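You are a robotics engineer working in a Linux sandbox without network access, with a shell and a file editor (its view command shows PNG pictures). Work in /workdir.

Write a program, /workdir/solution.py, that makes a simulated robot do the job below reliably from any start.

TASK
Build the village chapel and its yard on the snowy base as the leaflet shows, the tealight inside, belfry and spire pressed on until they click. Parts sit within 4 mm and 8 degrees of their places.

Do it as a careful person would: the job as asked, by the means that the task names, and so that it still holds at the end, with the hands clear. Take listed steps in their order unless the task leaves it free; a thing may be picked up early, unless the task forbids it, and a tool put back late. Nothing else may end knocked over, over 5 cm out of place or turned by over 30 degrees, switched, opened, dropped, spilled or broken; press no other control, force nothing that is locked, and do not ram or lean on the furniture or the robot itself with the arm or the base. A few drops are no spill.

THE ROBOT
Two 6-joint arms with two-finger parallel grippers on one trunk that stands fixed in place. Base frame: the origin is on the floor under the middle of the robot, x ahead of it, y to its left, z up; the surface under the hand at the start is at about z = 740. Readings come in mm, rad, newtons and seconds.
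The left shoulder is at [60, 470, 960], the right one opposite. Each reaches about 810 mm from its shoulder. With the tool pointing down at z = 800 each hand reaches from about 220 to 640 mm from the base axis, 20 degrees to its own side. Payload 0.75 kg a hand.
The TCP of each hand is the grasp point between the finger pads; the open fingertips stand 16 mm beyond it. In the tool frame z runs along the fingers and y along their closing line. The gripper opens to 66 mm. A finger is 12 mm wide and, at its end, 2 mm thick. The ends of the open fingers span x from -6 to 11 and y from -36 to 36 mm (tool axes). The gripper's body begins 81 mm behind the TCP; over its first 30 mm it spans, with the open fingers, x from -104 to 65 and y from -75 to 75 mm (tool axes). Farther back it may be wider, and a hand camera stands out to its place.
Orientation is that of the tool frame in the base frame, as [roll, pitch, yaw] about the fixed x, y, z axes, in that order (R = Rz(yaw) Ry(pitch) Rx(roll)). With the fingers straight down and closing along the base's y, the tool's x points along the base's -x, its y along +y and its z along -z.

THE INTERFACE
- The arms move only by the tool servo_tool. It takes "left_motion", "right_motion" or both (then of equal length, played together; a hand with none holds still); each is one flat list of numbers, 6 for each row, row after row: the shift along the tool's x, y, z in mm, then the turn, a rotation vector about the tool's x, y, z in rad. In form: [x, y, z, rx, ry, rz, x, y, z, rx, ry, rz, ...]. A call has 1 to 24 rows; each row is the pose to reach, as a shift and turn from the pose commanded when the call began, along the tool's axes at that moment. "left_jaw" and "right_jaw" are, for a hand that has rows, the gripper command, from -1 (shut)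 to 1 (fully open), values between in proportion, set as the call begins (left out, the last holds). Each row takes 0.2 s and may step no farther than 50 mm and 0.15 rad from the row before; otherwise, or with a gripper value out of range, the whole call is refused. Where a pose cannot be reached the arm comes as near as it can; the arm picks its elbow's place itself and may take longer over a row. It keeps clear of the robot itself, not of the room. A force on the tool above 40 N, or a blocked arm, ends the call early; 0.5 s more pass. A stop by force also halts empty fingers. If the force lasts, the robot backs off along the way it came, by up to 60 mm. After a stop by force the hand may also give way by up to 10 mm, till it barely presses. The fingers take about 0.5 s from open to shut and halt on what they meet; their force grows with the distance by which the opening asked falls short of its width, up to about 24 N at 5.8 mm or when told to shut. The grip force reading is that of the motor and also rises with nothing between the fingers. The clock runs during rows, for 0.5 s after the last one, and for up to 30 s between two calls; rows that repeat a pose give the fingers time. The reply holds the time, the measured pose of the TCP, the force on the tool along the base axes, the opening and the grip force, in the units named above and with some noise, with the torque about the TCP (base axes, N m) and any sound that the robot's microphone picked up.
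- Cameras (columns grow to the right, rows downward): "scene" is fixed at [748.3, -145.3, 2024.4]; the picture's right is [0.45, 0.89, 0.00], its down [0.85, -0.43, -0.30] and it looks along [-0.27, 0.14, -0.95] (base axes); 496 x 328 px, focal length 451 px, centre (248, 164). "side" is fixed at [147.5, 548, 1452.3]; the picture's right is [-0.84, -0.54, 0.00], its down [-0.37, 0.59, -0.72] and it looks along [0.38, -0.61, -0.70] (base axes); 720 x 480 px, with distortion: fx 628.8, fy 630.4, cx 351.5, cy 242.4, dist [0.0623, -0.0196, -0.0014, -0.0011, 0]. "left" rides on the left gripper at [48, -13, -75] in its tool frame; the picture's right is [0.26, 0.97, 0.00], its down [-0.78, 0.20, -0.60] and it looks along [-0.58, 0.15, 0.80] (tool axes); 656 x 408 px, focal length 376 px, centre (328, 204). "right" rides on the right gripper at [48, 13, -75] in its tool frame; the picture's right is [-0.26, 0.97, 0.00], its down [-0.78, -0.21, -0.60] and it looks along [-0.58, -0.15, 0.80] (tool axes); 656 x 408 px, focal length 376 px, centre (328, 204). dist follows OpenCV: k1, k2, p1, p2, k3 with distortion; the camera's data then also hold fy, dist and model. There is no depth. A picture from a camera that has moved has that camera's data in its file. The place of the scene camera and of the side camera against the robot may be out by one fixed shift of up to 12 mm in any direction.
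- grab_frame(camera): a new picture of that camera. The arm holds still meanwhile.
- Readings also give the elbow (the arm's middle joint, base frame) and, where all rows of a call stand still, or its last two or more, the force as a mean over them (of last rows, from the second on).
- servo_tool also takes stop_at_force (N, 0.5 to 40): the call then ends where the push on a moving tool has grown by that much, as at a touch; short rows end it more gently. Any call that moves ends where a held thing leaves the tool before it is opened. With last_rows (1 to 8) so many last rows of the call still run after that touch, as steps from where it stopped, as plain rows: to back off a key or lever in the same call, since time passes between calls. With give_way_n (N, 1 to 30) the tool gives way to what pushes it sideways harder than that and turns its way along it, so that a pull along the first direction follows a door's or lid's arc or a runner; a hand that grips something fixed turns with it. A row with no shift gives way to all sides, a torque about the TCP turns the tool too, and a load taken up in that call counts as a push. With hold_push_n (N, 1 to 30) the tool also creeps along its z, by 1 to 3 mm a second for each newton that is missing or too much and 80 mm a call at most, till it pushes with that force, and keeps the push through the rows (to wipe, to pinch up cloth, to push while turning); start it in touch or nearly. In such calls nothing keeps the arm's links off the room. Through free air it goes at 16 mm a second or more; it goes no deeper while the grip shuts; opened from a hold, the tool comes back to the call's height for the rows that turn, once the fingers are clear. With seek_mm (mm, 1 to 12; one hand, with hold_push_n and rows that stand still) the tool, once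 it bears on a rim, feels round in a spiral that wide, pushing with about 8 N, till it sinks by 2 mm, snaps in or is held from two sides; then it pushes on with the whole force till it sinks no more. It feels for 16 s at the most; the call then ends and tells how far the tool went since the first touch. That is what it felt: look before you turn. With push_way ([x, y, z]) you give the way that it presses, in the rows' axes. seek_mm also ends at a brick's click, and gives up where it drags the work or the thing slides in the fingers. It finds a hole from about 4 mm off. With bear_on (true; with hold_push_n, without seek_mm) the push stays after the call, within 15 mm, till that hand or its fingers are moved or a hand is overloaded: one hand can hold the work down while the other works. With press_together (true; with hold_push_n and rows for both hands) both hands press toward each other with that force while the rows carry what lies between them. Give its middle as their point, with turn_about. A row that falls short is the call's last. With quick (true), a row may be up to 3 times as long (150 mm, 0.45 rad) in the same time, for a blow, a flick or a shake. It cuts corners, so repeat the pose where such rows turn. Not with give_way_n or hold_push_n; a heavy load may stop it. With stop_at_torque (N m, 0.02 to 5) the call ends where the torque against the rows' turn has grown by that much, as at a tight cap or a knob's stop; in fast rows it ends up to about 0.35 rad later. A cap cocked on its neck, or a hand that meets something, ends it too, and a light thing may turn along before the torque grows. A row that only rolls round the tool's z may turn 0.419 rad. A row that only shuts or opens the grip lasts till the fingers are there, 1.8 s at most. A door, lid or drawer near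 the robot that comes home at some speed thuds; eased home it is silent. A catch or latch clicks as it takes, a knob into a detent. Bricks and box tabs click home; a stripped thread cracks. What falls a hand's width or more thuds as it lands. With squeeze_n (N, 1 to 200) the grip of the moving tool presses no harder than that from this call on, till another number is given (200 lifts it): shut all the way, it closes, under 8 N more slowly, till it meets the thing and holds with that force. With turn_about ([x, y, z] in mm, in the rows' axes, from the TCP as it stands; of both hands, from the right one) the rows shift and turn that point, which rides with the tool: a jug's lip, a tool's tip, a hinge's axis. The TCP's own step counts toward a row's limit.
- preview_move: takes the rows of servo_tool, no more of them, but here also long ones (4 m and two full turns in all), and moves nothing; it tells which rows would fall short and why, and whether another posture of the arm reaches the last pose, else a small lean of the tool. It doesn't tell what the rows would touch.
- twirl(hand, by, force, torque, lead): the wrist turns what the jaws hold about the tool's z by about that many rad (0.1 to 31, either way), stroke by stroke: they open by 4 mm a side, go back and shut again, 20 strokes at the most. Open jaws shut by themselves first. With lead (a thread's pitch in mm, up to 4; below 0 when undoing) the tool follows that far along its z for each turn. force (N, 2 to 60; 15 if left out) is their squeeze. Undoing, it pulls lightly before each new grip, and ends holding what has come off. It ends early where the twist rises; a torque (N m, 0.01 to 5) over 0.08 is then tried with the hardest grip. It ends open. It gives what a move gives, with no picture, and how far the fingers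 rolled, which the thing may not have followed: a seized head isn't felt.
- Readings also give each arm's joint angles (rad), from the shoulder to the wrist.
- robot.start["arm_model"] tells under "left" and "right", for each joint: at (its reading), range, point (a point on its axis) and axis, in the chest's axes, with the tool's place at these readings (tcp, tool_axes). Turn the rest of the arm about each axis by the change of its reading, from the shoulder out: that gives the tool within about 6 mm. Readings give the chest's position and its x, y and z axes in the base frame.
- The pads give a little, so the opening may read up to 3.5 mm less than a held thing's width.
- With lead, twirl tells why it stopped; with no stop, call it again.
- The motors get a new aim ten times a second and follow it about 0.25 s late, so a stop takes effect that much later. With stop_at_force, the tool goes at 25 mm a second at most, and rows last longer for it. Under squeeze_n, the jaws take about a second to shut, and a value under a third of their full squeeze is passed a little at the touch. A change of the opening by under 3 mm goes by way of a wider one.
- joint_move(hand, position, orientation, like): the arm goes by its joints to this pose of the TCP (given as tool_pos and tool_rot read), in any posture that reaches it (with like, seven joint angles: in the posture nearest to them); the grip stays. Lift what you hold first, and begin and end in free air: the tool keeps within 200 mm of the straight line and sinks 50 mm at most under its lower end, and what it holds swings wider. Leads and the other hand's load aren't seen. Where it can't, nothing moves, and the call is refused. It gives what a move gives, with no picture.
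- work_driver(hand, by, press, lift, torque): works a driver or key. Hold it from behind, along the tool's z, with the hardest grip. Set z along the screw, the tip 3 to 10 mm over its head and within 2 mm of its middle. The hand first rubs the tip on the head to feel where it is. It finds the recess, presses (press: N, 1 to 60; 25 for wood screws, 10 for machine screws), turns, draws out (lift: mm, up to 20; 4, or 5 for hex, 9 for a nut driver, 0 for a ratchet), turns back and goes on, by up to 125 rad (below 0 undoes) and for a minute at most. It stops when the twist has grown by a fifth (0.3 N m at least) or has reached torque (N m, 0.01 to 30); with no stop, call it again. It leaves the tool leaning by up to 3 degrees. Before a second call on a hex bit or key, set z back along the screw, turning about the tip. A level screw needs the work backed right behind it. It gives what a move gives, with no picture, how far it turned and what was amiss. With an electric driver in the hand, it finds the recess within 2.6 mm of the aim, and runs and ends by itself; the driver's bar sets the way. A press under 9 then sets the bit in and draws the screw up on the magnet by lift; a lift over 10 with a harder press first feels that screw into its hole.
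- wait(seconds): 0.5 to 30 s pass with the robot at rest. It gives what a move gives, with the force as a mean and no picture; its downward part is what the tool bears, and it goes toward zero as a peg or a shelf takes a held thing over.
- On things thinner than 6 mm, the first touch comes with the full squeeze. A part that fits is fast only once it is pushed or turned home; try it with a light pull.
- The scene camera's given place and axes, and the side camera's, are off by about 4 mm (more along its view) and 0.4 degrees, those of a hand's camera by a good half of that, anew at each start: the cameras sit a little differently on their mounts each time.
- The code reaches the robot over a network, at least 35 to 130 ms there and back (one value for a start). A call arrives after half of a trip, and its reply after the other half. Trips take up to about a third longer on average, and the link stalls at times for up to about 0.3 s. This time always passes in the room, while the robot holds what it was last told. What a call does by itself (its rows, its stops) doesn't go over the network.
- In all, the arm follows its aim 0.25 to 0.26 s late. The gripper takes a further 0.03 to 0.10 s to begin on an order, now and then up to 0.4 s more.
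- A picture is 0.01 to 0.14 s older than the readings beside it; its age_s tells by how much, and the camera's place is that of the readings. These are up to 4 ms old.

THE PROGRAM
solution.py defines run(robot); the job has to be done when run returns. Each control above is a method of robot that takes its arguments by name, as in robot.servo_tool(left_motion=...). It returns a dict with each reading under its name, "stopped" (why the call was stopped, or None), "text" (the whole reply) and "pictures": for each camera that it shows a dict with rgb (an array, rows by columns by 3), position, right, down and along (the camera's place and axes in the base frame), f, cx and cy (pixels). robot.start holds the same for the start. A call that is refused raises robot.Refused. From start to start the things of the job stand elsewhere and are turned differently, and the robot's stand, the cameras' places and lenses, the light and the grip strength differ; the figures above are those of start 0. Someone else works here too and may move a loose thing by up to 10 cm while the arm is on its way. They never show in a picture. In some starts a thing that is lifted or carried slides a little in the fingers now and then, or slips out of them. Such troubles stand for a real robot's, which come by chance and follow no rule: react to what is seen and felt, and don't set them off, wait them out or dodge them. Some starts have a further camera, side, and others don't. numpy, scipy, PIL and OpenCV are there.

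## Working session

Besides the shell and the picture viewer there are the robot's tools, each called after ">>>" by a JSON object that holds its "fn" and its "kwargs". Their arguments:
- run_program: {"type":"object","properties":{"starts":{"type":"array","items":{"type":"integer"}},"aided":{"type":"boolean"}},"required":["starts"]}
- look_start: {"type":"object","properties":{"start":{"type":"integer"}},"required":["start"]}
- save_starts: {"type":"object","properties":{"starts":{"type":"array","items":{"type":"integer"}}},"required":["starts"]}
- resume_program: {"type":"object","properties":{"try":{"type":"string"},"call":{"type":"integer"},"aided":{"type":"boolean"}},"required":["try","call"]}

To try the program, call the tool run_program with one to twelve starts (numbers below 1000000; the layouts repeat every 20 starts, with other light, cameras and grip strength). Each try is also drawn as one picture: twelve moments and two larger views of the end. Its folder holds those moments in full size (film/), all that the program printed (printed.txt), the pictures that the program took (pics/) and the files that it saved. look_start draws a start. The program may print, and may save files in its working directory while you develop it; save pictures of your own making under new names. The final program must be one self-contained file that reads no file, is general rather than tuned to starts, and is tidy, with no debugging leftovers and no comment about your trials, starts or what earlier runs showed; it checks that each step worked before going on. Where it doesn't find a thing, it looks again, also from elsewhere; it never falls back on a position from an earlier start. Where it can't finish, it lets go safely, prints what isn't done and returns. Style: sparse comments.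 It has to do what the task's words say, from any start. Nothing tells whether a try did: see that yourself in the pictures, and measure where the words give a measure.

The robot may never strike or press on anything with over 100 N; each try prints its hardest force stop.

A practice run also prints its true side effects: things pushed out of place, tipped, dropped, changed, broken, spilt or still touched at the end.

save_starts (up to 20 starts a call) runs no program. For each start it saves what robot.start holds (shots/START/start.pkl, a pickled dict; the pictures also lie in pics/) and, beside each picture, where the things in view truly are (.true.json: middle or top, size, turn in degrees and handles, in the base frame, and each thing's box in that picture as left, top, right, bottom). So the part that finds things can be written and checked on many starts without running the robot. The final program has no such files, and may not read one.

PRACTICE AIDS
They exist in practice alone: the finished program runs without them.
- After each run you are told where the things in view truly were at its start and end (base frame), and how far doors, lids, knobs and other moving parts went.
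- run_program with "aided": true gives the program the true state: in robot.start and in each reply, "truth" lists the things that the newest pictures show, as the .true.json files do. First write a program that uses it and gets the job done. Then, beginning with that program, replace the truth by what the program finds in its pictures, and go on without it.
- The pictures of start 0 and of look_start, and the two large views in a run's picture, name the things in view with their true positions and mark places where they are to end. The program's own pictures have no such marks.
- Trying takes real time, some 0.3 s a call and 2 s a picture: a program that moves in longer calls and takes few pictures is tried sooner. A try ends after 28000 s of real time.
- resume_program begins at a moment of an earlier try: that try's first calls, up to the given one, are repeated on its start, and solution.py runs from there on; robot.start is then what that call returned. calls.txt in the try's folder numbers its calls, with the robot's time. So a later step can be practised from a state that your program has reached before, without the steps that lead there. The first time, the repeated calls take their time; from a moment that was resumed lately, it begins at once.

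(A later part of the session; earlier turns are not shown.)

```bash
cd /workdir; cat src/a_geom.py src/b_kin.py src/c_cam.py
```

```text
import itertools

import cv2
import numpy as np
from scipy.sparse.csgraph import dijkstra
from scipy.spatial import ConvexHull
from scipy.spatial.transform import Rotation

cv2.setNumThreads(1)
DEG = np.pi / 180
EX, EY, EZ = np.eye(3)
TABLE_Z = 740.0


# ---------------------------------------------------------------- poses

def skew(v):
    return np.array([[0, -v[2], v[1]], [v[2], 0, -v[0]], [-v[1], v[0], 0]])


def expm(w):
    t = np.sqrt(w[0] ** 2 + w[1] ** 2 + w[2] ** 2)
    if t < 1e-12:
        return np.eye(3)
    k = skew(np.asarray(w) / t)
    return np.eye(3) + np.sin(t) * k + (1 - np.cos(t)) * k @ k


def logm(R):
    w = np.array([R[2, 1] - R[1, 2], R[0, 2] - R[2, 0], R[1, 0] - R[0, 1]]) / 2
    sin, cos = np.sqrt(w @ w), (np.trace(R) - 1) / 2
    if cos < -0.9:
        return Rotation.from_matrix(R).as_rotvec()
    return w if sin < 1e-9 else w * np.arctan2(sin, cos) / sin


def pose(p=(0, 0, 0), R=None):
    T = np.eye(4)
    T[:3, 3] = p
    if R is not None:
        T[:3, :3] = R
    return T


def turn(axis, degrees):
    return pose(R=expm(np.asarray(axis, float) * degrees * DEG))


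def inv(T):
    return pose(-T[:3, :3].T @ T[:3, 3], T[:3, :3].T)


def apply(T, X):
    return np.asarray(X) @ T[:3, :3].T + T[:3, 3]


def nudge(T, d):
    """Shift and turn a pose along its own axes."""
    return T @ pose(d[:3], expm(d[3:]))


def between(A, B):
    D = inv(A) @ B
    return np.r_[D[:3, 3], logm(D[:3, :3])]


def carried(T):
    """What a nudge of a frame does to another that is fixed in it at T."""
    A = np.zeros((6, 6))
    A[:3, :3] = A[3:, 3:] = T[:3, :3].T
    A[:3, 3:] = -T[:3, :3].T @ skew(T[:3, 3])
    return A


def raised(T, dz):
    return pose((0, 0, dz)) @ T


def heading(T):
    return np.arctan2(T[1, 0], T[0, 0]) / DEG


def slant(T):
    return np.arccos(np.clip(T[2, 2], -1, 1)) / DEG


def norm(v):
    return np.linalg.norm(v, axis=-1)


# ---------------------------------------------------------------- solids

def inside(poly, P):
    a, b = poly, np.roll(poly, -1, 0)
    x, y = P[:, :1], P[:, 1:2]
    cross = a[:, 0] + (y - a[:, 1]) * (b[:, 0] - a[:, 0]) / (b[:, 1] - a[:, 1] + 1e-12)
    return (((a[:, 1] > y) != (b[:, 1] > y)) & (x < cross)).sum(1) % 2 == 1


def along(a, b, step):
    n = max(1, int(norm(b - a) / step + 0.37))
    return a + (np.arange(n)[:, None] + 0.5) / n * (b - a), np.tile((b - a) / norm(b - a), (n, 1))


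def outline(poly, z, step):
    pts = np.c_[poly, np.full(len(poly), z)]
    return [along(a, b, step) for a, b in zip(pts, np.roll(pts, -1, 0))]


def corners(lo, hi):
    return np.array(list(itertools.product(*zip(lo, hi))), float)


class Prism:
    """A polygon drawn out along its own z, with marks painted on its end faces."""

    def __init__(self, poly, z0, z1, paint, frame=None, marks=(), side=None, step=3.0):
        self.poly, self.z = np.array(poly, float), (z0, z1)
        self.paint, self.side = paint, paint if side is None else side
        self.frame = np.eye(4) if frame is None else frame
        self.marks = [(np.array(p, float), colour, ends) for p, colour, ends in marks]
        self.box = corners(np.r_[self.poly.min(0), z0], np.r_[self.poly.max(0), z1])
        self.rims = []
        for end, z in enumerate(self.z):
            edges = outline(self.poly, z, step)
            edges += [e for p, _, ends in self.marks if end in ends for e in outline(p, z, min(step, 3.0))]
            self.rims += edges
        if z1 - z0 > 1.5:
            self.rims += [along(np.r_[p, z0], np.r_[p, z1], step) for p in self.poly]
        self.rims = [np.vstack(x) for x in zip(*self.rims)]

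    def edges(self, eye):
        return self.rims

    def cast(self, o, D):
        a = self.poly
        e = np.roll(a, -1, 0) - a
        w = a - o[:2]
        den = D[:, :1] * e[:, 1] - D[:, 1:2] * e[:, 0] + 1e-12
        t = (w[:, 0] * e[:, 1] - w[:, 1] * e[:, 0]) / den
        s = (w[:, 0] * D[:, 1:2] - w[:, 1] * D[:, :1]) / den
        z = o[2] + t * D[:, 2:]
        t[(t < 0) | (s < 0) | (s > 1) | (z < self.z[0]) | (z > self.z[1])] = np.inf
        face, t = t.argmin(1) + 2, t.min(1)
        paint = np.full(len(D), self.side)
        if not self.z[0] <= o[2] <= self.z[1]:
            end = int(o[2] > self.z[1])
            tc = (self.z[end] - o[2]) / (D[:, 2] + 1e-12)
            P = o[:2] + tc[:, None] * D[:, :2]
            k = np.flatnonzero((tc > 0) & (tc < t) & inside(a, P))
            t[k], face[k], paint[k] = tc[k], end, self.paint
            for poly, colour, ends in self.marks:
                if end in ends:
                    j = k[((P[k] > poly.min(0)) & (P[k] < poly.max(0))).all(1)]
                    paint[j[inside(poly, P[j])]] = colour
        return t, paint, face


class Lathe:
    """A turned shape: rows of (radius, height, paint of the band up to the next row)."""

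    def __init__(self, rows, frame=None, step=2.0):
        rows = np.array(rows, float)
        self.r, self.h, self.paint = rows[:, 0], rows[:, 1], rows[:-1, 2].astype(int)
        self.frame = np.eye(4) if frame is None else frame
        self.box = corners((-self.r.max(),) * 2 + (self.h.min(),), (self.r.max(),) * 2 + (self.h.max(),))
        self.step = step
        way = np.unwrap(np.arctan2(np.diff(self.h), np.diff(self.r)))
        sharp = np.r_[True, (abs(np.diff(way)) > 0.6) | (np.diff(self.paint) != 0), True]
        self.rings = []
        for r, h in rows[sharp & (self.r > 1), :2]:
            a = np.linspace(0, 2 * np.pi, int(6.3 * r / step + 4.37), endpoint=False)
            self.rings.append((np.c_[r * np.cos(a), r * np.sin(a), h + 0 * a], np.c_[-np.sin(a), np.cos(a), 0 * a]))

    def edges(self, eye):
        found = list(self.rings)
        far, way = np.hypot(eye[0], eye[1]) + 1e-9, np.arctan2(eye[1], eye[0])
        for r0, r1, h0, h1 in zip(self.r, self.r[1:], self.h, self.h[1:]):
            if abs(h1 - h0) > 0.2:
                c = (r0 + (r1 - r0) / (h1 - h0) * (eye[2] - h0)) / far
                for a in (way + np.arccos(c), way - np.arccos(c)) if abs(c) < 1 else ():
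                    u = np.array([np.cos(a), np.sin(a)])
                    found.append(along(np.r_[r0 * u, h0], np.r_[r1 * u, h1], self.step))
        return [np.vstack(x) for x in zip(*found)]

    def cast(self, o, D):
        r0, r1, h0, h1 = self.r[:-1], self.r[1:], self.h[:-1], self.h[1:]
        flat = abs(h1 - h0) < 1e-6
        k = (r1 - r0) / np.where(flat, 1, h1 - h0)
        c0, dz = r0 + k * (o[2] - h0), D[:, 2:] + 1e-12
        A = (D[:, :2] ** 2).sum(1)[:, None] - (k * dz) ** 2
        B = (D[:, :2] @ o[:2])[:, None] - c0 * k * dz
        disc = B * B - A * (o[:2] @ o[:2] - c0 * c0)
        best = np.full(A.shape, np.inf)
        for sign in (-1, 1):
            t = (-B + sign * np.sqrt(np.maximum(disc, 0))) / (A + 1e-15)
            z = o[2] + t * dz
            best = np.where((disc > 0) & (t > 0) & ((z - h0) * (z - h1) <= 0) & (t < best), t, best)
        t = (h0[flat] - o[2]) / dz
        r = np.hypot(o[0] + t * D[:, :1], o[1] + t * D[:, 1:2])
        best[:, flat] = np.where((t > 0) & ((r - r0[flat]) * (r - r1[flat]) <= 0), t, np.inf)
        band = best.argmin(1)
        return best.min(1), self.paint[band], flat[band] * (band + 1)


class Hull:
    """A convex solid, to be seen or to be kept clear of."""

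    def __init__(self, points, paint=0, traced=None):
        hull = ConvexHull(points)
        self.points, self.faces, self.equations = hull.points, hull.simplices, hull.equations
        self.neighbours = hull.neighbors
        self.planes = np.unique(hull.equations.round(5), axis=0)
        self.box = hull.points[hull.vertices]
        self.middle = (self.box.min(0) + self.box.max(0)) / 2
        self.radius = norm(self.box - self.middle).max()
        self.frame, self.paint, self.traced = np.eye(4), paint, traced

    def distance(self, X):
        return (X @ self.planes[:, :3].T + self.planes[:, 3]).max(-1)

    def cloud(self, step):
        found = []
        for a, b, c in self.points[self.faces]:
            n = int(max(norm(a - b), norm(b - c), norm(c - a)) / step * 2) + 1
            i, j = np.array([(i, j) for i in range(n + 1) for j in range(n + 1 - i)]).T[:, :, None] / n
            found.append(a + i * (b - a) + j * (c - a))
        X = np.vstack(found)
        X = X[np.argsort(-np.sum(X @ self.planes[:, :3].T + self.planes[:, 3] > -0.01, 1), kind="stable")]
        return X[np.unique(np.floor(X / step), axis=0, return_index=True)[1]]

    def edges(self, eye):
        found = [(np.zeros((0, 3)), np.zeros((0, 3)))]
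        front = self.equations[:, :3] @ eye + self.equations[:, 3] > 0
        for i in np.flatnonzero(front) if self.traced is not None else ():
            for j in np.flatnonzero(~front[self.neighbours[i]]):
                X, way = along(*self.points[np.delete(self.faces[i], j)], 1.2)
                found.append((X[X[:, 2] > self.traced], way[X[:, 2] > self.traced]))
        return [np.vstack(x) for x in zip(*found)]

    def cast(self, o, D):
        slope = D @ self.planes[:, :3].T + 1e-12
        t = -(self.planes[:, :3] @ o + self.planes[:, 3]) / slope
        enter, leave = np.where(slope < 0, t, 0).max(1), np.where(slope > 0, t, np.inf).min(1)
        return np.where((enter < leave) & (enter > 0), enter, np.inf), np.full(len(D), self.paint), np.zeros(len(D), int)


def block(x, y, z):
    return corners(*zip(x, y, z))


def rounded(*rows):
    """Points round a turned shape, from rows of (radius, height)."""
    return np.array([(x, y, z) for r, z in rows for x, y in disc(0, 0, 1.02 * r, 12)])


def rect(x, y, w, h):
    return [(x - w / 2, y - h / 2), (x + w / 2, y - h / 2), (x + w / 2, y + h / 2), (x - w / 2, y + h / 2)]


def disc(x, y, r, n=16, span=(0, 360)):
    a = np.linspace(span[0], span[1], n, endpoint=span[1] - span[0] < 360) * DEG
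    return list(zip(x + r * np.cos(a), y + r * np.sin(a)))


def arch(x, y0, y1, r):
    return [(x - r, y0), (x + r, y0)] + disc(x, y1 - r, r, 7, (0, 180))


def mirrored(half):
    return list(half) + [(-x, y) for x, y in half[::-1] if x > 0]


UPRIGHT = turn(EX, 90)


# ---------------------------------------------------------------- arm geometry

SIDES = ("left", "right")
LINKS = np.array([[0, 0, 0], [0, 0, 0], [59.55, 0, 300], [0, 0, 200], [0, 0, 100], [0, 0, 0]])
UPPER, FORE, HAND = np.hypot(59.55, 300), 300.0, 200.0
ELBOW = np.arctan2(59.55, 300)
Q_LOW = np.array([-2.9, -1.7, ELBOW + 0.12, -2.95, -1.75, -2.95])
Q_HIGH = np.array([2.9, 1.195, 2.9, 2.95, 2.1, 2.95])


class Chain:
    """The six joints of one arm."""

    def __init__(self, side):
        self.sign = -1 if side == "left" else 1
        self.shoulder = np.array([60.0, -470.0 * self.sign, 960.0])
        self.axes = np.array([EZ * self.sign, EY, EY, EZ * self.sign, EY, EZ * self.sign])

    def joints(self, q):
        """Tool pose, and a point and the direction of each joint's axis."""
        R, p = np.eye(3), self.shoulder
        points, axes = np.empty((6, 3)), np.empty((6, 3))
        for i, axis in enumerate(self.axes):
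            points[i] = p = p + R @ LINKS[i]
            axes[i] = R @ axis
            c, s = np.cos(q[i]), np.sin(q[i]) * axis.sum()
            R = R @ np.array([[c, -s, 0], [s, c, 0], [0, 0, 1]] if axis[2] else [[c, 0, s], [0, 1, 0], [-s, 0, c]])
        return pose(p + HAND * R[:, 2], R), points, axes

    def tool(self, q):
        return self.joints(q)[0]

    def jacobian(self, q):
        """Shift and turn of the tool, along its own axes, for each joint."""
        T, points, axes = self.joints(q)
        return np.vstack([(np.cross(axes, T[:3, 3] - points) @ T[:3, :3]).T, (axes @ T[:3, :3]).T])

    def solve(self, T, near=None):
        """Elbow-up joint angles for a tool pose, or None."""
        w = T[:3, 3] - HAND * T[:3, 2] - self.shoulder
        bend = (w @ w - UPPER ** 2 - FORE ** 2) / (2 * UPPER * FORE)
        if abs(bend) >= 1:
            return None
        bend, swing = np.arccos(bend), np.arctan2(w[1], w[0])
        lift = np.arctan2(np.hypot(w[0], w[1]), w[2]) - np.arctan2(FORE * np.sin(bend), UPPER + FORE * np.cos(bend))
        M = (expm((0, 0, swing)) @ expm((0, lift + bend, 0))).T @ T[:3, :3]
        near = np.array([0, 0, 0, 0, 1, 0]) if near is None else near
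        options = []
        for s in (1, -1):
            q = np.array([swing, lift - ELBOW, bend + ELBOW, np.arctan2(s * M[1, 2], s * M[0, 2]),
                          s * np.arccos(np.clip(M[2, 2], -1, 1)), np.arctan2(s * M[2, 1], -s * M[2, 0])])
            q[[0, 3, 5]] *= self.sign
            options.append(q)
        return min(options, key=lambda q: abs(q - near)[3:5].sum())

    def read(self, reading, side):
        """Joint angles from a reading, refined by its tool pose."""
        q = np.delete(reading[side + "_joint angles"], 2)
        T = pose(reading[side + "_tool_pos"], Rotation.from_euler("xyz", reading[side + "_tool_rot"]).as_matrix())
        scale = np.array([1 / 0.13] * 3 + [1 / 0.0008] * 3)
        J = self.jacobian(q) * scale[:, None]
        return q + np.linalg.solve(J.T @ J + np.eye(6) / 0.0006 ** 2, J.T @ (between(self.tool(q), T) * scale))


# ---------------------------------------------------------------- pictures

PAINTS = [  # usual colour, and the spread of its red/green, blue/green and brightness, in logarithms
    ((128, 128, 128), (1, 1, 1)),
    ((30, 30, 30), (0.1, 0.1, 0.5)),
    ((120, 70, 62), (0.13, 0.08, 0.4)),
    ((195, 195, 182), (0.06, 0.07, 0.25)),
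    ((55, 55, 50), (0.08, 0.1, 0.55)),
    ((125, 115, 95), (0.06, 0.08, 0.3)),
    ((185, 135, 75), (0.1, 0.15, 0.45)),
    ((52, 52, 85), (0.1, 0.16, 0.45)),
    ((165, 120, 35), (0.12, 0.3, 0.45)),
    ((170, 165, 155), (0.07, 0.08, 0.35)),
    ((140, 35, 30), (0.22, 0.12, 0.4)),
    ((35, 33, 30), (0.1, 0.1, 0.5)),
    ((40, 60, 42), (0.15, 0.15, 0.5)),
    ((125, 100, 50), (0.12, 0.2, 0.5)),
    ((110, 110, 102), (0.07, 0.08, 0.4)),
    ((120, 105, 92), (0.12, 0.1, 0.5)),
    ((175, 168, 150), (0.07, 0.08, 0.35)),
    ((42, 40, 37), (0.09, 0.09, 0.45))]
(ANY, HIDDEN, TABLE, SNOW, HOLE, STONE, WOOD, BLUE, GOLD, WHITE, RED, BLACK, GREEN, TINSEL, SHADE, WAX, PAPER,
 FINGER) = range(len(PAINTS))


def log_colour(rgb):
    L = np.log(np.maximum(rgb, 0) + 12.0)
    return np.stack([L[..., 0] - L[..., 1], L[..., 2] - L[..., 1], L.mean(-1)], -1)


PAINT_MEAN = log_colour(np.array([rgb for rgb, _ in PAINTS], float))
PAINT_SPREAD = np.array([spread for _, spread in PAINTS])


class Picture:
    def __init__(self, data):
        rgb, self.f, self.c = data["rgb"], float(data["f"]), np.array([data["cx"], data["cy"]], float) - 0.5
        if data.get("dist") is not None:
            K = np.array([[self.f, 0, self.c[0]], [0, data.get("fy", self.f), self.c[1]], [0, 0, 1]])
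            plain = K.copy()
            plain[1, 1] = self.f
            rgb = cv2.undistort(np.ascontiguousarray(rgb), K, np.array(data["dist"], float), None, plain)
        self.rgb = np.ascontiguousarray(rgb, np.float32)
        self.size = np.array(rgb.shape[1::-1])
        u, _, v = np.linalg.svd(np.array([data["right"], data["down"], data["along"]], float).T)
        self.T = pose(data["position"], u @ v)
        self.cast, self.maps = np.zeros(3), {}

    def project(self, Xc):
        return self.f * Xc[..., :2] / np.maximum(Xc[..., 2:], 1e-3) + self.c

    def rays(self, uv):
        return np.c_[(uv - self.c) / self.f, np.ones(len(uv))]

    def sample(self, uv):
        uv = uv.astype(np.float32)
        return cv2.remap(self.rgb, uv[..., 0], uv[..., 1], cv2.INTER_LINEAR, borderMode=cv2.BORDER_REPLICATE)

    def within(self, uv, rim=3):
        return ((uv > rim) & (uv < self.size - 1 - rim)).all(-1)

    def trace(self, T, items, uv):
        """Depth, paint, item and face that the model shows at these pixels of a camera at T."""
        D = self.rays(uv)
        down = D @ T[2, :3]
        depth = np.where(down < -1e-3, (TABLE_Z - T[2, 3]) / np.minimum(down, -1e-3), 1e5)
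        x, y = T[:2, 3:] + T[:2, :3] @ D.T * depth
        paint = np.where((x > 250) & (x < 800) & (y > -320) & (y < 275), TABLE, ANY)
        item, face = np.full(len(uv), -1), np.zeros(len(uv), int)
        back = inv(T)
        for i, (solids, where) in enumerate(items):
            for j, solid in enumerate(solids):
                M = back @ where @ solid.frame
                box = apply(M, solid.box)
                if box[:, 2].max() < 5:
                    continue
                k = np.arange(len(uv))
                if box[:, 2].min() > 1:
                    box = self.project(box)
                    k = np.flatnonzero(((uv >= box.min(0)) & (uv <= box.max(0))).all(1))
                if len(k):
                    t, p, f = solid.cast(-M[:3, 3] @ M[:3, :3], D[k] @ M[:3, :3])
                    hit = t < depth[k]
                    k = k[hit]
                    depth[k], paint[k], item[k], face[k] = t[hit], p[hit], i, f[hit] + 100 * j
        return depth, paint, item, face

    def likeness(self, rgb, paint):
        """From 0 to 1: how well these colours go with these paints."""
        d = (log_colour(rgb) - self.cast - PAINT_MEAN[paint]) / PAINT_SPREAD[paint]
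        return np.where(paint == ANY, 0.5, (1 + (d * d).sum(-1) / 6) ** -2.5)

    def paint_map(self, paint):
        if paint not in self.maps:
            like = self.likeness(cv2.GaussianBlur(self.rgb, (0, 0), 1.0), np.array(paint)) ** 0.5
            self.maps[paint] = np.pad(like.astype(np.float32)[1:-1, 1:-1], 1)
        return self.maps[paint]


class Edges:
    """The model's edge points that a camera should see, with the paints on their two sides."""

    def __init__(self, pic, T, items, wanted, most=260):
        back = inv(T)
        X, way, owner = [np.zeros((0, 3))], [np.zeros((0, 3))], [np.zeros(0, int)]
        for i in wanted:
            solids, where = items[i]
            for solid in solids:
                x, w = solid.edges(apply(inv(where @ solid.frame), T[:3, 3]))
                X.append(apply(solid.frame, x))
                way.append(w @ solid.frame[:3, :3].T)
                owner.append(np.full(len(x), i))
        X, way, owner = np.vstack(X), np.vstack(way), np.concatenate(owner)
        M = np.array([back @ where for _, where in items])[owner]
        Xc = np.einsum("nij,nj->ni", M[:, :3, :3], X) + M[:, :3, 3]
        uv = pic.project(Xc)
        t = pic.project(Xc + 0.1 * np.einsum("nij,nj->ni", M[:, :3, :3], way)) - uv
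        k = np.flatnonzero((Xc[:, 2] > 25) & pic.within(uv) & (norm(t) * Xc[:, 2] > 0.025 * pic.f))
        k = k[pic.trace(T, items, uv[k])[0] > Xc[k, 2] - 0.7]
        n = t[k, ::-1] * [-1, 1] / norm(t[k])[:, None]
        depth, paint, item, face = (a.reshape(4, -1) for a in pic.trace(
            T, items, np.vstack([uv[k] + s * n for s in (-0.6, 0.6, -2.2, 2.2)])))
        good = (paint[0] == paint[2]) & (paint[1] == paint[3]) & (paint != HIDDEN).all(0)
        own = item[:2] == owner[k]
        good &= (own | (depth[:2] > Xc[k, 2] - 3)).all(0) & own.any(0)
        crease = paint[0] == paint[1]
        good &= ~crease | (((face[0] != face[1]) | (item[0] != item[1])) & (face[0] == face[2]) & (face[1] == face[3]))
        for i in wanted:
            mine = np.flatnonzero(good & (owner[k] == i))
            if len(mine) > most:
                good[mine] = False
                good[mine[np.linspace(0, len(mine) - 1, most).astype(int)]] = True
        self.index = k = k[good]
        self.X, self.owner, self.uv, self.n = X[k], owner[k], uv[k], n[good]
        self.paint, self.crease = paint[:2, good], crease[good]

    def match(self, pic, uv, reach):
        """Offset along each normal to the best-fitting edge in the picture, and its quality."""
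        if not len(uv):
            return np.zeros(0), np.zeros(0)
        half = int(np.ceil(2 * np.max(reach))) + 5
        s = np.arange(-half, half + 1) / 2
        line = uv[:, None] + s[:, None] * self.n[:, None]
        side = (self.n[:, ::-1] * [0.8, -0.8])[:, None]
        rgb = (pic.sample(line) + pic.sample(line + side) + pic.sample(line - side)) / 3
        step = norm(rgb[:, 6:-4] - rgb[:, 4:-6])
        wide = norm(rgb[:, 7:-3] - rgb[:, 3:-7])
        slope = step + 0.5 * wide
        lo, hi = rgb[:, 1:-9], rgb[:, 9:-1]
        contrast = norm(hi - lo) / (norm(hi + lo) / 2 + 30)
        a, b = self.paint[:, :, None]
        right = pic.likeness(lo, a) * pic.likeness(hi, b)
        wrong = pic.likeness(lo, b) * pic.likeness(hi, a)
        quality = right ** 0.35 * np.minimum(2 * right / (right + wrong + 1e-9), 1) * contrast / (contrast + 0.12)
        peak = np.zeros(slope.shape, bool)
        peak[:, 1:-1] = (slope[:, 1:-1] >= slope[:, :-2]) & (slope[:, 1:-1] > slope[:, 2:]) & (slope[:, 1:-1] > 7)
        peak &= slope > 0.6 * cv2.dilate(slope, np.ones((1, 9), np.uint8))
        s = s[5:-5] / np.reshape(reach, (-1, 1))
        j = np.argmax(quality * peak * (abs(s) <= 1) * (1 - 0.5 * s * s), 1)
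        i = np.arange(len(j))
        found = quality[i, j] * peak[i, j]
        j = np.clip(j, 1, slope.shape[1] - 2)
        y0, y1, y2 = slope[i, j - 1], slope[i, j], slope[i, j + 1]
        return (j + 5 - half + np.clip(0.5 * (y0 - y2) / (y0 - 2 * y1 + y2 - 1e-9), -1, 1)) / 2, found

    def agreement(self, pic, Xc, ways, grid, gap=2.2):
        """How well the paints change across the edges, for each shift of the points by grid times ways."""
        k = np.flatnonzero(~self.crease)
        k = k[np.linspace(0, len(k) - 1, min(len(k), 130)).astype(int)]
        score, grid = np.zeros(len(grid), np.float32), grid.astype(np.float32)
        for i in k:
            uv = pic.project(grid @ ways[i].T.astype(np.float32) + Xc[i].astype(np.float32))
            (x0, y0), (x1, y1) = (np.clip(uv + 0.5 + s * gap * self.n[i], 0, pic.size - 1).astype(int).T for s in (-1, 1))
            a, b = (pic.paint_map(p) for p in self.paint[:, i])
            score += np.maximum(a[y0, x0] * b[y1, x1] - b[y0, x0] * a[y1, x1], 0)
        return score / max(len(k), 1)
```

```bash
cd /workdir; cat src/d_parts.py
```

```text
# ---------------------------------------------------------------- the kit
# Parts have z = 0 at their lowest point; the base, rack and strip have it at their top.

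CHAPEL_X, TAB = -20, 10
GABLE_SLOTS = {"door gable": -12, "window gable": 62}
FENCE_SLOTS = [(-113, -42, 90), (-72, -82, 0), (40, -82, 0), (113, -42, 90)]
HOLES = {"tree 1": (-106, 65), "tree 2": (96, 16), "tall tree": (80, 68), "lantern": (-72, -46), "snowman": (50, -40)}
RACKED = ["fence 1", "fence 2", "fence 3", "fence 4", "wall 1", "wall 2", "door gable", "window gable"]
LINED_UP = ["snowman", "tree 1", "tree 2", "lantern", "tall tree"]
RECESS, EAVES, RIDGE, BELFRY = 11.0, 45.5, 76.2, 32.1
TOP, BOTH = (1,), (0, 1)


def base_shape():
    marks = [(rect(CHAPEL_X, y, 50.6, 5.6), HOLE, TOP) for y in GABLE_SLOTS.values()]
    marks += [(rect(x, y, *((4.6, 56.6) if a else (56.6, 4.6))), HOLE, TOP) for x, y, a in FENCE_SLOTS]
    marks += [(disc(x, y, 3.1, 12), HOLE, TOP) for x, y in HOLES.values()]
    marks += [(rect(CHAPEL_X, -31 - 18 * i, 26, 14), STONE, TOP) for i in range(4)]
    marks += [(disc(CHAPEL_X, 25, 18.3, 32), SHADE, TOP)]
    return ([Prism(rect(0, 0, 250, 190), -14.7, 0, SNOW, marks=marks, side=SHADE, step=6),
             Prism(rect(0, 0, 254, 194), -20, -14.7, WOOD, step=12)], [block((-127, 127), (-97, 97), (-20, 0))])


def board_shape(w, h):
    return [Prism(rect(0, 0, w, h), -16.4, 0, WOOD, step=6)], [block((-w / 2, w / 2), (-h / 2, h / 2), (-16.4, 0))]


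def leaflet_shape():
    lean = turn(EX, 60)
    return ([Prism(rect(0, 152, 420, 297), -2, 0, PAPER, lean, step=10)],
            [apply(lean, block((-215, 215), (0, 305), (-20, 2)))])


def plate(poly, half, paint, marks=(), more=()):
    return ([Prism(poly, -half, half, paint, UPRIGHT, marks), *more],
            [np.array([(x, y, z) for x, z in poly for y in (-half, half)], float)])


def gable_shape(marks):
    return plate(mirrored([(25, 0), (25, TAB), (50, TAB), (50, 65.6), (40.1, 75.5), (40.1, 42.6), (33.9, 42.6),
                           (33.9, 81.7), (0, 115.7)]), 2.5, BLUE, marks)


def window(y, r):
    return [(disc(0, y, r, 20), WHITE, BOTH), (disc(0, y, r - 2.2, 20), GOLD, BOTH)]


def wall_shape():
    marks = [(arch(x, 13.8 + t, 46.3 - t, 9.7 - t), paint, BOTH) for x in (-16, 16) for t, paint in ((0, WHITE), (2.2, GOLD))]
    return plate(mirrored([(33.9, 0), (33.9, 33), (40.1, 33), (40.1, 0), (50, 0), (50, 64)]), 2.5, BLUE, marks)


def fence_shape():
    poly = [(-28, 0), (28, 0)]
    for x in (24, 12, 0, -12, -24):
        poly += [(x + 4, 13)] * (x < 24) + [(x + 4, 36.7), (x, 41.6), (x - 4, 36.7)] + [(x - 4, 13)] * (x > -24)
    return plate(poly, 2, WHITE, more=[Prism(rect(0, 29.3, 50, 4.6), -1.7, 1.7, WHITE, UPRIGHT)])


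def peg(z, height):
    return [(3.8, z, WOOD), (3.8, z + height - 2.6, WOOD), (2.8, z + height, WOOD), (0, z + height, WOOD)]


def roof_shape():
    slabs = [(0, 60), (60.6, 0), (64, 3.4), (0, 66.9), (-64, 3.4), (-60.6, 0)]
    ridge = [(7.7, 61.6), (7.7, RIDGE), (-7.7, RIDGE), (-7.7, 61.6), (0, 64.6)]
    return ([Prism(slabs, -56, 56, SNOW, UPRIGHT, step=4), Prism(ridge, -56, 56, RED, UPRIGHT), Lathe(peg(RIDGE, 12.5))],
            [np.array([(x, y, z) for x, z in poly for y in (-56, 56)], float) for poly in (slabs, ridge)]
            + [rounded((4, RIDGE), (4, RIDGE + 12.5))])


def figure(paint, rows, *hulls):
    return [Lathe([(0, 0, paint), (2.75, 0, paint), (2.75, TAB, paint)] + rows)], [rounded(*rows) for rows in hulls]


def tree_shape(paint, r, z, top):
    return figure(WOOD, [(7.3, TAB, WOOD), (7.3, 17, paint), (r, z, paint), (2, top, paint), (0, top, paint)],
                  [(3, 0), (r, z), (2, top)])


def ball(r, z, a0, a1, n):
    return [(r * np.cos(a), z + r * np.sin(a), WHITE) for a in np.linspace(a0, a1, n) * DEG]


SHAPES = {
    "base": base_shape(), "rack": board_shape(116, 311), "strip": board_shape(280, 40), "leaflet": leaflet_shape(),
    "door gable": gable_shape([(arch(0, TAB, 61, 15.2), WHITE, BOTH), (arch(0, TAB, 57.6, 11.8), RED, BOTH)] + window(80.8, 10.3)),
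    "window gable": gable_shape(window(60.7, 19.2)),
    "wall": wall_shape(), "fence": fence_shape(), "roof": roof_shape(),
    "tealight": ([Lathe([(0, 0, WAX), (18, 0, WAX), (18, 23.7, WHITE), (2.4, 23.7, GOLD), (4.4, 29.2, GOLD),
                         (0.8, 42, GOLD), (0, 42, GOLD)])], [rounded((18, 0), (18, 24)), rounded((4.5, 24), (3, 42))]),
    "belfry": ([Lathe([(0, 0, WAX), (14, 0, WAX), (14, BELFRY, WHITE)] + peg(BELFRY, 10))],
               [rounded((14, 0), (14, BELFRY)), rounded((4, BELFRY), (4, BELFRY + 11))]),
    "spire": ([Lathe([(0, 0, GOLD), (15.7, 0, GOLD), (15.7, 11.7, GOLD), (5.75, 28.9, GOLD), (0.6, 54, GOLD), (0, 54, GOLD)])],
              [rounded((15.7, 0), (15.7, 11.7), (5.8, 29)), rounded((5.8, 29), (1, 55))]),
    "lantern": figure(BLACK, [(6.4, TAB, BLACK), (6.4, 15.9, BLACK), (2.4, 23.4, BLACK), (2.4, 64.1, GOLD), (6.6, 64.1, GOLD),
                              (8.4, 77.9, BLACK), (8.5, 77.9, BLACK), (0.3, 87.4, BLACK)],
                      [(3, 0), (6.4, 10), (6.4, 16), (3, 64)], [(6.6, 64), (8.5, 78), (1, 87.4)]),
    "snowman": figure(WHITE, ball(13.4, 23.6, -66, 52, 8)[:-1] + [(8.9, 34.2, RED), (8.9, 37.2, RED)]
                      + ball(9.5, 42.3, -30, 40, 5)[:-1] + [(6.5, 49.4, BLACK), (8.7, 49.4, BLACK), (8.7, 50.6, BLACK),
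                                                           (5.7, 50.6, BLACK), (5.7, 60.4, BLACK), (0, 60.4, BLACK)],
                      [(3, 0), (13.4, 20), (13.4, 27), (9, 36)], [(9, 36), (9.5, 42), (8.7, 51)], [(5.7, 51), (5.7, 60.4)]),
    "tree": tree_shape(GREEN, 15.8, 24.6, 70), "tall tree": tree_shape(TINSEL, 18.9, 21.2, 100),
}


def kind(name):
    return name.rstrip(" 1234")


def finger_hulls():
    blade = np.vstack([block((-0.7, 8.3), (0, 1.5), (15, 15)), block((-24.3, 20.7), (6, 23.9), (-40, -40))])
    knuckle = [(18.8 + x, y, z - 52.2) for x, z in disc(0, 0, 10.6, 8) for y in (5.7, 25.6)]
    knuckle = np.vstack([knuckle, block((-25.5, 18.5), (5.7, 24), (-64, -40)), block((-18, 20), (-1, 20), (-81, -70))])
    return [[Hull(blade * [1, s, 1], FINGER, traced=-20), Hull(knuckle * [1, s, 1], HIDDEN)] for s in (1, -1)]


def palm_hulls(sign):
    bracket = [(x, y, z) for x, z in ((-101, -97), (-113, -120), (-70, -144), (-57, -120), (-30, -142), (-30, -124))
               for y in (-24, 24)]
    return [Hull(points, HIDDEN) for points in (block((-26, 36), (-75, 75), (-110, -81)), np.array(bracket, float),
                                                block((-34, 34), (-32, 32), (-220, -105)),
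                                                block((47, 65), (4 * sign, 25 * sign), (-92, -77)))]


FINGERS = finger_hulls()
LIMBS = [Hull(block((-42, 42), (-42, 42), (-30, UPPER + 30)), HIDDEN), Hull(block((-34, 34), (-38, 38), (-30, FORE + 20)), HIDDEN)]
FURNITURE = [Hull(block((230, 1000), (-900, 900), (600, TABLE_Z))), Hull(block((-300, 185), (-700, 700), (600, 840))),
             Hull(block((500, 1000), (-900, -430), (600, 900)))]

SUPPORTS = {"belfry": "roof", "spire": "belfry"}
PLACES = {  # on the base, or on the part's support
    "tealight": pose((CHAPEL_X, 25, -RECESS)), "roof": pose((CHAPEL_X, 25, EAVES)),
    "belfry": pose((0, 0, RIDGE)), "spire": pose((0, 0, BELFRY)),
    "wall 1": pose((CHAPEL_X + 37, 25, 0)) @ turn(EZ, 90), "wall 2": pose((CHAPEL_X - 37, 25, 0)) @ turn(EZ, 90),
    **{name: pose((CHAPEL_X, y, -TAB)) for name, y in GABLE_SLOTS.items()},
    **{name: pose((x, y, -TAB)) for name, (x, y) in HOLES.items()},
    **{f"fence {4 - i}": pose((x, y, -TAB)) @ turn(EZ, a) for i, (x, y, a) in enumerate(FENCE_SLOTS)},
}
```

```bash
cd /workdir; cat src/e_world.py src/f_arm.py
```

```text
# ---------------------------------------------------------------- where things are

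def spread(x, y, z, rx, ry, rz):
    """Standard deviations of a pose, from mm and degrees."""
    return np.array([x, y, z, rx * DEG, ry * DEG, rz * DEG])


def lattice(*axes):
    return np.stack(np.meshgrid(*axes, indexing="ij"), -1).reshape(-1, len(axes))


class Frame:
    """A body or camera, posed against a parent, with six entries in the common estimate."""

    def __init__(self, world, name, parent=None, T=None, sd=np.zeros(6)):
        self.world, self.name, self.kind = world, name, kind(name)
        self.solids, hulls = SHAPES.get(self.kind, ([], []))
        self.hulls = [Hull(points) for points in hulls]
        self.cols = world.allot(self, 6)
        self.put(parent, T, sd)

    def put(self, parent, T, sd):
        self.parent, self.T = parent, T
        self.world.P[self.cols] = self.world.P[:, self.cols] = 0
        self.loosen(sd)

    def loosen(self, sd, about=np.eye(4)):
        """Allow for an unseen shift and turn about a frame that is given in this one."""
        A = carried(inv(about)) * sd
        self.world.P[self.cols, self.cols] += A @ A.T

    def attach(self, parent):
        """Change the parent, and keep the pose and what is known of it."""
        T, J = self.pose(), self.jacobian()
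        if parent is not None:
            T = inv(parent.pose()) @ T
            J = J - carried(T) @ parent.jacobian()
        A = np.eye(len(self.world.P))
        A[self.cols] = J
        self.world.P = A @ self.world.P @ A.T
        self.parent, self.T = parent, T

    def known(self):
        return self.T is not None and (self.parent is None or self.parent.known())

    def pose(self):
        return self.T if self.parent is None else self.parent.pose() @ self.T

    def jacobian(self):
        J = np.zeros((6, len(self.world.P))) if self.parent is None else carried(self.T) @ self.parent.jacobian()
        J[:, self.cols] += np.eye(6)
        return J

    def against(self, other, at=np.eye(4)):
        """How a frame in this one moves against another body, with turns as mm at a finger's length."""
        J = carried(at) @ self.jacobian() - carried(inv(other.pose()) @ self.pose() @ at) @ other.jacobian()
        return J * np.array([1, 1, 1, 30, 30, 30])[:, None]

    def state(self):
        return self.T

    def correct(self, state, d):
        self.T = None if state is None else nudge(state, d)


class Finger:
    def __init__(self, arm, sign):
        self.arm, self.sign, self.solids = arm, sign, FINGERS[sign < 0]

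    def offset(self):
        return pose((0, self.sign * self.arm.gap / 2, 0))

    def pose(self):
        return self.arm.pose() @ self.offset()

    def jacobian(self):
        return carried(self.offset()) @ self.arm.jacobian()


class View:
    """The edges of some bodies in one picture, as functions of a whitened change u of the estimate."""

    def __init__(self, world, pic, camera, bodies):
        self.world, self.pic, self.bodies, self.frames = world, pic, bodies, [camera] + bodies
        A = np.vstack([f.jacobian() for f in self.frames])
        self.misfit = np.r_[spread(*[0.03] * 3, *[0.01] * 3), np.tile(spread(*[0.1] * 3, *[0.12] * 3), len(bodies))] ** 2
        self.L = np.linalg.cholesky(A @ world.P @ A.T + np.diag(self.misfit))
        self.white = np.linalg.inv(self.L).T
        self.gain = world.P @ A.T @ self.white
        self.before = [f.state() for f in world.frames]
        self.u = np.zeros(len(A))
        self.poses = [f.pose() for f in self.frames]

    def move(self, u):
        self.u = u
        self.world.correct(self.gain @ u, self.before)
        extra = (self.misfit * (self.white @ u)).reshape(-1, 6)
        self.poses = [nudge(f.pose(), d) for f, d in zip(self.frames, extra)]

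    def edges(self, most=220):
        items = [(b.solids, T) for b, T in zip(self.bodies, self.poses[1:])] + self.world.scenery(self.bodies)
        return Edges(self.pic, self.poses[0], items, range(len(self.bodies)), most)

    def points(self, E):
        """The edge points in the camera's frame, and how they move with u."""
        Xc, ways = np.zeros((len(E.X), 3)), np.zeros((len(E.X), 3, len(self.u)))
        for i, T in enumerate(self.poses[1:]):
            k, M, L = E.owner == i, inv(self.poses[0]) @ T, self.L[6 * i + 6:6 * i + 12]
            Xc[k] = apply(M, E.X[k])
            ways[k] = M[:3, :3] @ (L[:3] + np.cross(L[3:].T, E.X[k, None]).transpose(0, 2, 1))
        return Xc, ways - self.L[:3] - np.cross(self.L[3:6].T, Xc[:, None]).transpose(0, 2, 1)

    def pixels(self, E):
        Xc, ways = self.points(E)
        G = self.pic.f / Xc[:, 2:, None] * (ways[:, :2] - Xc[:, :2, None] / Xc[:, 2:, None] * ways[:, 2:])
        return self.pic.project(Xc), G

    def weights(self, E):
        return np.where(E.crease, 0.3, 1) * np.where(np.isin(E.paint, (GREEN, TINSEL)).any(0), 0.3, 1)

    def lock(self):
        """Search the picture along the estimate's least certain modes; gives the doubt left, in pixels."""
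        E = self.edges(120)
        if (~E.crease).sum() < 12:
            return None
        G = self.pixels(E)[1]
        _, size, modes = np.linalg.svd(G.reshape(-1, len(self.u)) / np.sqrt(len(G)), full_matrices=False)
        n = min(3, (size > 1.3).sum())
        if n == 0:
            return size[0]
        step = max(2.0, (np.prod(5.6 * size[:n]) / 50000) ** (1 / n))
        grid = lattice(*[np.arange(-int(2.8 * s / step + 0.5), 2.8 * s / step + 0.5) * step / s for s in size[:n]])
        Xc, ways = self.points(E)
        score = E.agreement(self.pic, Xc, ways @ modes[:n].T, grid) * np.exp(-0.015 * (grid ** 2).sum(1))
        self.move(grid[score.argmax()] @ modes[:n])
        return max(step / 2, size[n])

    def fit(self):
        """Bring the model's edges onto the picture's; gives, for the bodies in view, the share that were met."""
        doubt = self.lock()
        if doubt is None:
            return {}
        reach = np.clip(2.5 * doubt + 1, 2.5, 10)
        while True:
            E = self.edges()
            if (~E.crease).sum() < 12:
                return {}
            d, quality = E.match(self.pic, E.uv, reach)
            goal = (E.uv * E.n).sum(1) + d
            for _ in range(4):
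                uv, G = self.pixels(E)
                r, J = goal - (uv * E.n).sum(1), np.einsum("ni,nij->nj", E.n, G)
                w = quality * (quality > 0.1) * self.weights(E) / (1 + (r / (0.35 * reach)) ** 2) ** 2
                self.H = J.T * w @ J + np.eye(len(self.u))
                self.move(self.u + np.linalg.solve(self.H, J.T * w @ r - self.u))
            if reach <= 2:
                self.met = (quality > 0.12) & (abs(r) < np.where(self.weights(E) < 1, 1.6, 1.0))
                self.E = E
                met = {body: self.met[(E.owner == i) & ~E.crease] for i, body in enumerate(self.bodies)}
                return {body: m.mean() for body, m in met.items() if len(m) >= 12}
            reach = max(2, reach * 0.55)

    def promise(self, interest):
        """By how much such a picture would lessen the variance of some rows of the estimate."""
        E = self.edges(100)
        J = np.einsum("ni,nij->nj", E.n, self.pixels(E)[1])
        one, A = np.eye(len(self.u)), interest @ self.gain
        return np.trace(A @ (one - np.linalg.inv(J.T * (0.4 * self.weights(E)) @ J + one)) @ A.T)

    def accept(self):
        self.world.P -= self.gain @ (np.eye(len(self.u)) - np.linalg.inv(self.H)) @ self.gain.T

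    def reject(self):
        self.move(0 * self.u)


class World:
    """One Kalman estimate of the arms' errors, the cameras' mounts and all the bodies."""

    def __init__(self):
        self.P, self.frames, self.arms, self.bodies, self.sounds = np.zeros((0, 0)), [], {}, {}, ""
        for name in ["base", "rack", "strip", "leaflet", "roof", "tealight", "belfry", "spire"] + RACKED + LINED_UP:
            self.bodies[name] = Frame(self, name)
        for i, name in enumerate(RACKED):
            self[name].put(self["rack"], pose((0, 39 * i - 136.5, -10.3)), spread(0.3, 0.3, 0.1, 0.4, 0.1, 0.2))
        for i, name in enumerate(LINED_UP):
            self[name].put(self["strip"], pose((60 * i - 120, 0, -10.3)), spread(0.3, 0.3, 0.1, 0.7, 0.7, 0))

    def __getitem__(self, name):
        return self.bodies[name]

    def allot(self, frame, n):
        self.frames.append(frame)
        self.P = np.pad(self.P, (0, n))
        return slice(len(self.P) - n, len(self.P))

    def correct(self, dx, states=None):
        for frame, state in zip(self.frames, states or [f.state() for f in self.frames]):
            frame.correct(state, dx[frame.cols])

    def measure(self, J, error, sd):
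        """Take in that J times the change of the estimate is error."""
        K = self.P @ J.T @ np.linalg.inv(J @ self.P @ J.T + np.diag(np.square(sd)))
        self.P -= K @ J @ self.P
        self.P = (self.P + self.P.T) / 2
        self.correct(K @ error)

    def present(self):
        return [b for b in self.bodies.values() if b.known()]

    def carried_by(self, parent):
        return [b for b in self.present() if b.parent is parent]

    def scenery(self, but=()):
        shown = self.present() + [f for arm in self.arms.values() for f in arm.fingers]
        return [(b.solids, b.pose()) for b in shown if b not in but] + [x for arm in self.arms.values() for x in arm.limbs()]

    def register(self, pic, camera, bodies, enough=0.45):
        """Fit bodies to a picture: True if the first is seen, False if it isn't there, None if it is out of view."""
        first, seen, bodies = bodies[0], None, list(dict.fromkeys(bodies))
        while bodies:
            view = View(self, pic, camera, bodies)
            shares = view.fit()
            worst = min(shares, key=shares.get, default=None)
            if worst is not None and shares[worst] >= enough:
                view.accept()
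                return first in shares or seen
            view.reject()
            if worst is None:
                break
            bodies.remove(worst)
            seen = False if worst is first else seen
        return seen

    def scan(self, pic, camera, body, box, yaws=(0,), step=2.0):
        """The best place for a body, with what it carries, that stands on the table inside a box; and its score."""
        kept, body.T = body.T, np.eye(4)
        group = [body] + self.carried_by(body)
        local = [b.pose() for b in group]
        body.T = kept
        T = camera.pose()
        height = TABLE_Z - min(0, body.solids[-1].box[:, 2].min()) * (body.kind in ("base", "rack", "strip"))
        tile = 0.3 * (T[2, 3] - TABLE_Z)
        mids = [np.linspace(lo, hi, 2 * int((hi - lo) / tile) + 3)[1::2] for lo, hi in box]
        grid = lattice(*[np.arange(lo - m[0], m[0] - lo, step * tile / 0.3 / pic.f) for (lo, _), m in zip(box, mids)])
        best = (0, None)
        for x, y, yaw in lattice(*mids, yaws):
            where = pose((x, y, height)) @ turn(EZ, yaw)
            poses = np.array([where @ M for M in local])
            E = Edges(pic, T, [(b.solids, M) for b, M in zip(group, poses)], range(len(group)), 150)
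            if (~E.crease).sum() >= 12:
                M = (inv(T) @ poses)[E.owner]
                Xc = np.einsum("nij,nj->ni", M[:, :3, :3], E.X) + M[:, :3, 3]
                score = E.agreement(pic, Xc, np.tile(T[:2, :3].T, (len(Xc), 1, 1)), grid)
                if score.max() > best[0]:
                    best = (score.max(), pose((*grid[score.argmax()], 0)) @ where)
        return best


# ---------------------------------------------------------------- arms

ARM_DOUBT = np.r_[0.02, 0.02, 0.025, 0.05, 0.045, 0.05, 7, 7, 4]
SLACK = spread(0.5, 0.5, 0.5, 0.12, 0.12, 0.12)
PLAY = np.array([3.0, 21.0, 8.0, 2.2, 3.5, 4.5]) / 1000
JITTER = spread(0.45, 0.45, 0.45, 0.16, 0.16, 0.16)
OPEN = 66.0


def limb_frame(a, b, side):
    z = (b - a) / norm(b - a)
    return pose(a, np.array([np.cross(side, z), side, z]).T)


class Arm:
    """One arm: where it truly is, and how to bring it somewhere in spite of its friction."""

    def __init__(self, world, robot, side):
        self.world, self.robot, self.side, self.chain = world, robot, side, Chain(side)
        world.arms[side] = self
        self.cols = world.allot(self, 15)
        self.error = np.zeros(15)  # joint offsets, shift of the shoulder, slack at the tool
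        world.P[self.cols, self.cols] = np.diag(np.r_[ARM_DOUBT, SLACK] ** 2)
        mount = turn(EZ, 15 * self.chain.sign) @ pose((50, 0, -75)) @ turn(EY, -37) @ turn(EZ, 90)
        self.camera = Frame(world, "camera", self, mount, spread(2.2, 2.2, 2.2, 0.25, 0.25, 0.25))
        self.fingers, self.palm = [Finger(self, 1), Finger(self, -1)], palm_hulls(self.chain.sign)
        self.clouds = [np.vstack([h.cloud(step) for h, step in hulls]) for hulls in (
            zip(FINGERS[0], (4.5, 8)), [(h, 14) for h in self.palm], [(LIMBS[0], 35)], [(LIMBS[1], 25)])]
        self.q = self.chain.read(robot.start, side)
        self.command, self.jaw, self.caution = self.q.copy(), OPEN, 45
        self.friction = np.r_[np.zeros(6), PLAY]  # middles and half widths of the joints' dead bands
        self.friction_doubt = np.diag(np.r_[0.002, 0.008, 0.008, 0.002, 0.003, 0.002, 0.2 * PLAY] ** 2)
        self.sample = Picture(robot.start["pictures"][side])
        self.note(robot.start)

    def known(self):
        return True

    def state(self):
        return self.error

    def correct(self, state, d):
        self.error, self.now = state + d, None

    def pose(self, q=None):
        if q is not None:
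            return pose(self.error[6:9]) @ nudge(self.chain.tool(q + self.error[:6]), self.error[9:])
        if self.now is None:
            self.now = self.pose(self.q)
        return self.now

    def jacobian(self):
        J = np.zeros((6, len(self.world.P)))
        J[:, self.cols] = np.c_[self.chain.jacobian(self.q + self.error[:6]),
                                np.vstack([self.pose()[:3, :3].T, np.zeros((3, 3))]), np.eye(6)]
        return J

    def solve(self, T, near=None):
        """The readings at which the tool is truly at T, or None."""
        q = self.chain.solve(pose(-self.error[6:9]) @ T @ inv(nudge(np.eye(4), self.error[9:])), near)
        if q is None:
            return None
        q = q - self.error[:6]
        return q if ((q > Q_LOW) & (q < Q_HIGH)).all() else None

    def links(self, q):
        _, points, axes = self.chain.joints(q + self.error[:6])
        points = points + self.error[6:9]
        return limb_frame(points[1], points[2], axes[1]), limb_frame(points[2], points[4], axes[2])

    def limbs(self):
        return [(self.palm, self.pose())] + [([h], T) for h, T in zip(LIMBS, self.links(self.q))]

    def other(self):
        return self.world.arms[SIDES[self.side == "left"]]

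    def note(self, reading):
        q = self.chain.read(reading, self.side)
        keep = min(0.975, np.exp(-norm(q - self.q) / 0.5))
        k = slice(self.cols.start + 9, self.cols.stop)
        self.world.P[k] *= keep
        self.world.P[:, k] *= keep
        self.world.P[k, k] += np.diag((1 - keep ** 2) * SLACK ** 2)
        self.error = self.error * np.r_[np.ones(9), np.full(6, keep)]
        self.q, self.now = q, None
        self.gap, self.grip = reading[self.side + "_finger_gap"], reading[self.side + "_grip_force"]
        self.force = np.array(reading[self.side + "_wrist_force"])

    def heard(self, reply):
        for arm in self.world.arms.values():
            arm.note(reply)
        self.reply = reply
        self.world.sounds += str(reply.get("heard", ""))

    def anchor(self):
        """Make the commanded pose a known one."""
        T = self.chain.tool(self.q + self.middle(self.q))
        reply = self.robot.joint_move(hand=self.side, position=T[:3, 3].tolist(),
                                      orientation=Rotation.from_matrix(T[:3, :3]).as_euler("xyz").tolist(),
                                      like=np.insert(self.q, 2, 0).tolist())
        self.command = self.q + self.middle(self.q)
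        self.heard(reply)

    def send(self, commands, jaw=None, **options):
        """Command these joint angles in turn; False if the robot stopped short."""
        rows = []
        for a, b in zip([self.command] + commands, commands):
            pace = np.array([self.chain.jacobian(a + (b - a) * s) @ (b - a) for s in np.linspace(0, 1, 5)])
            n = int(max(norm(pace[:, :3]).max() / 45, norm(pace[:, 3:]).max() / 0.13, abs(b - a).max() / 0.2)) + 1
            rows += [a + (b - a) * (i + 1) / n for i in range(n)]
        if jaw is not None:
            self.jaw = jaw
            options[self.side + "_jaw"] = float(np.clip(jaw / 33 - 1, -1, 1))
        for i in range(0, len(rows), 24):
            T = self.chain.tool(self.command)
            motion = np.ravel([between(T, self.chain.tool(q)) for q in rows[i:i + 24]])
            self.heard(self.robot.servo_tool(**{self.side + "_motion": motion.tolist()}, **options))
            self.command = rows[i:i + 24][-1]
            if self.reply["stopped"]:
                self.command = self.q.copy()
                self.friction_doubt[:6, :6] += np.eye(6) * 0.01 ** 2
                return False
        return True

    def middle(self, q):
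        """How far the command must lie off these angles, at the middle of the dead bands."""
        lever = norm(self.chain.tool(q)[:2, 3] - self.chain.shoulder[:2])
        return self.friction[:6] + np.array([0, -0.038 * (lever - 200), 0.017 * (lever - 320), 0, 0, 0]) / 1000

    def jitter(self):
        """Covariance of the scatter in the motors' aims."""
        A = np.linalg.pinv(self.chain.jacobian(self.q)) * JITTER
        return A @ A.T + np.eye(6) * 0.0007 ** 2

    def aims(self, path):
        """Commands that take the joints along a path, and how far each turns in its last direction."""
        least, last, run, commands = 0.4 * np.sqrt(np.diag(self.jitter())), self.q, np.zeros(6), []
        for q in path:
            turns = abs(q - last) > least
            run = np.where(turns, q - last + run * (run * (q - last) > 0), run)
            last = np.where(turns, q, last)
            commands.append(q + self.middle(q) + np.sign(run) * self.friction[6:])
        return commands, run

    def follow(self, path, free=True, **options):
        before, (commands, run) = self.q, self.aims(path)
        if not self.send(commands + commands[-1:], **options):
            return False
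        moved = min(norm(self.q - before), 0.6)
        self.friction_doubt[:6, :6] += np.diag((0.0002 + moved * np.array([2, 14, 12, 3, 4, 3]) / 1000) ** 2)
        self.friction_doubt[:6, :6] += 0.02 * self.jitter()
        k = np.flatnonzero(abs(run) > 1.3 * np.sqrt(np.diag(self.jitter())))
        if free and len(k):
            H, P = np.c_[np.eye(6), np.diag(np.sign(run))][k], self.friction_doubt
            gain = P @ H.T @ np.linalg.inv(H @ P @ H.T + self.jitter()[np.ix_(k, k)])
            self.friction = self.friction + gain @ (path[-1] - self.q)[k]
            self.friction[6:] = np.clip(self.friction[6:], 0.3 * PLAY, 1.8 * PLAY)
            self.friction_doubt = P - gain @ H @ P
        return True

    def line(self, T, step, start=None):
        """Readings along the straight way to T, or None."""
        start = self.pose() if start is None else start
        d = between(start, T)
        n = int(max(norm(d[:3]) / step, norm(d[3:]) / (step / 250))) + 1
        path = [self.q]
        for i in range(n):
            path.append(self.solve(nudge(start, d * (i + 1) / n), path[-1]))
            if path[-1] is None:
                return None
        return path[1:]

    def slide(self, T, step=12, **options):
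        path = self.line(T, step)
        return path is not None and self.follow(path, **options)

    def settle(self, T, within=0.7, tries=3, point=np.zeros(3)):
        """Bring the tool to T, till a point of it is that near to where it should be."""
        for _ in range(tries):
            d = between(self.pose(), T)
            if norm(d[:3] + np.cross(d[3:], point)) < within and norm(d[3:]) < within / 80:
                return True
            if not self.slide(T):
                return False
        return True

    def ease(self):
        """Stop pushing."""
        return self.send([self.q + self.middle(self.q)] * 2)

    def set_jaw(self, gap, **options):
        return self.send([self.q + self.middle(self.q)] * 4, jaw=gap, **options)

    def picture(self):
        reply = self.robot.grab_frame(camera=self.side)
        self.world.sounds += str(reply.get("heard", ""))
        return Picture(reply["pictures"][self.side])
```

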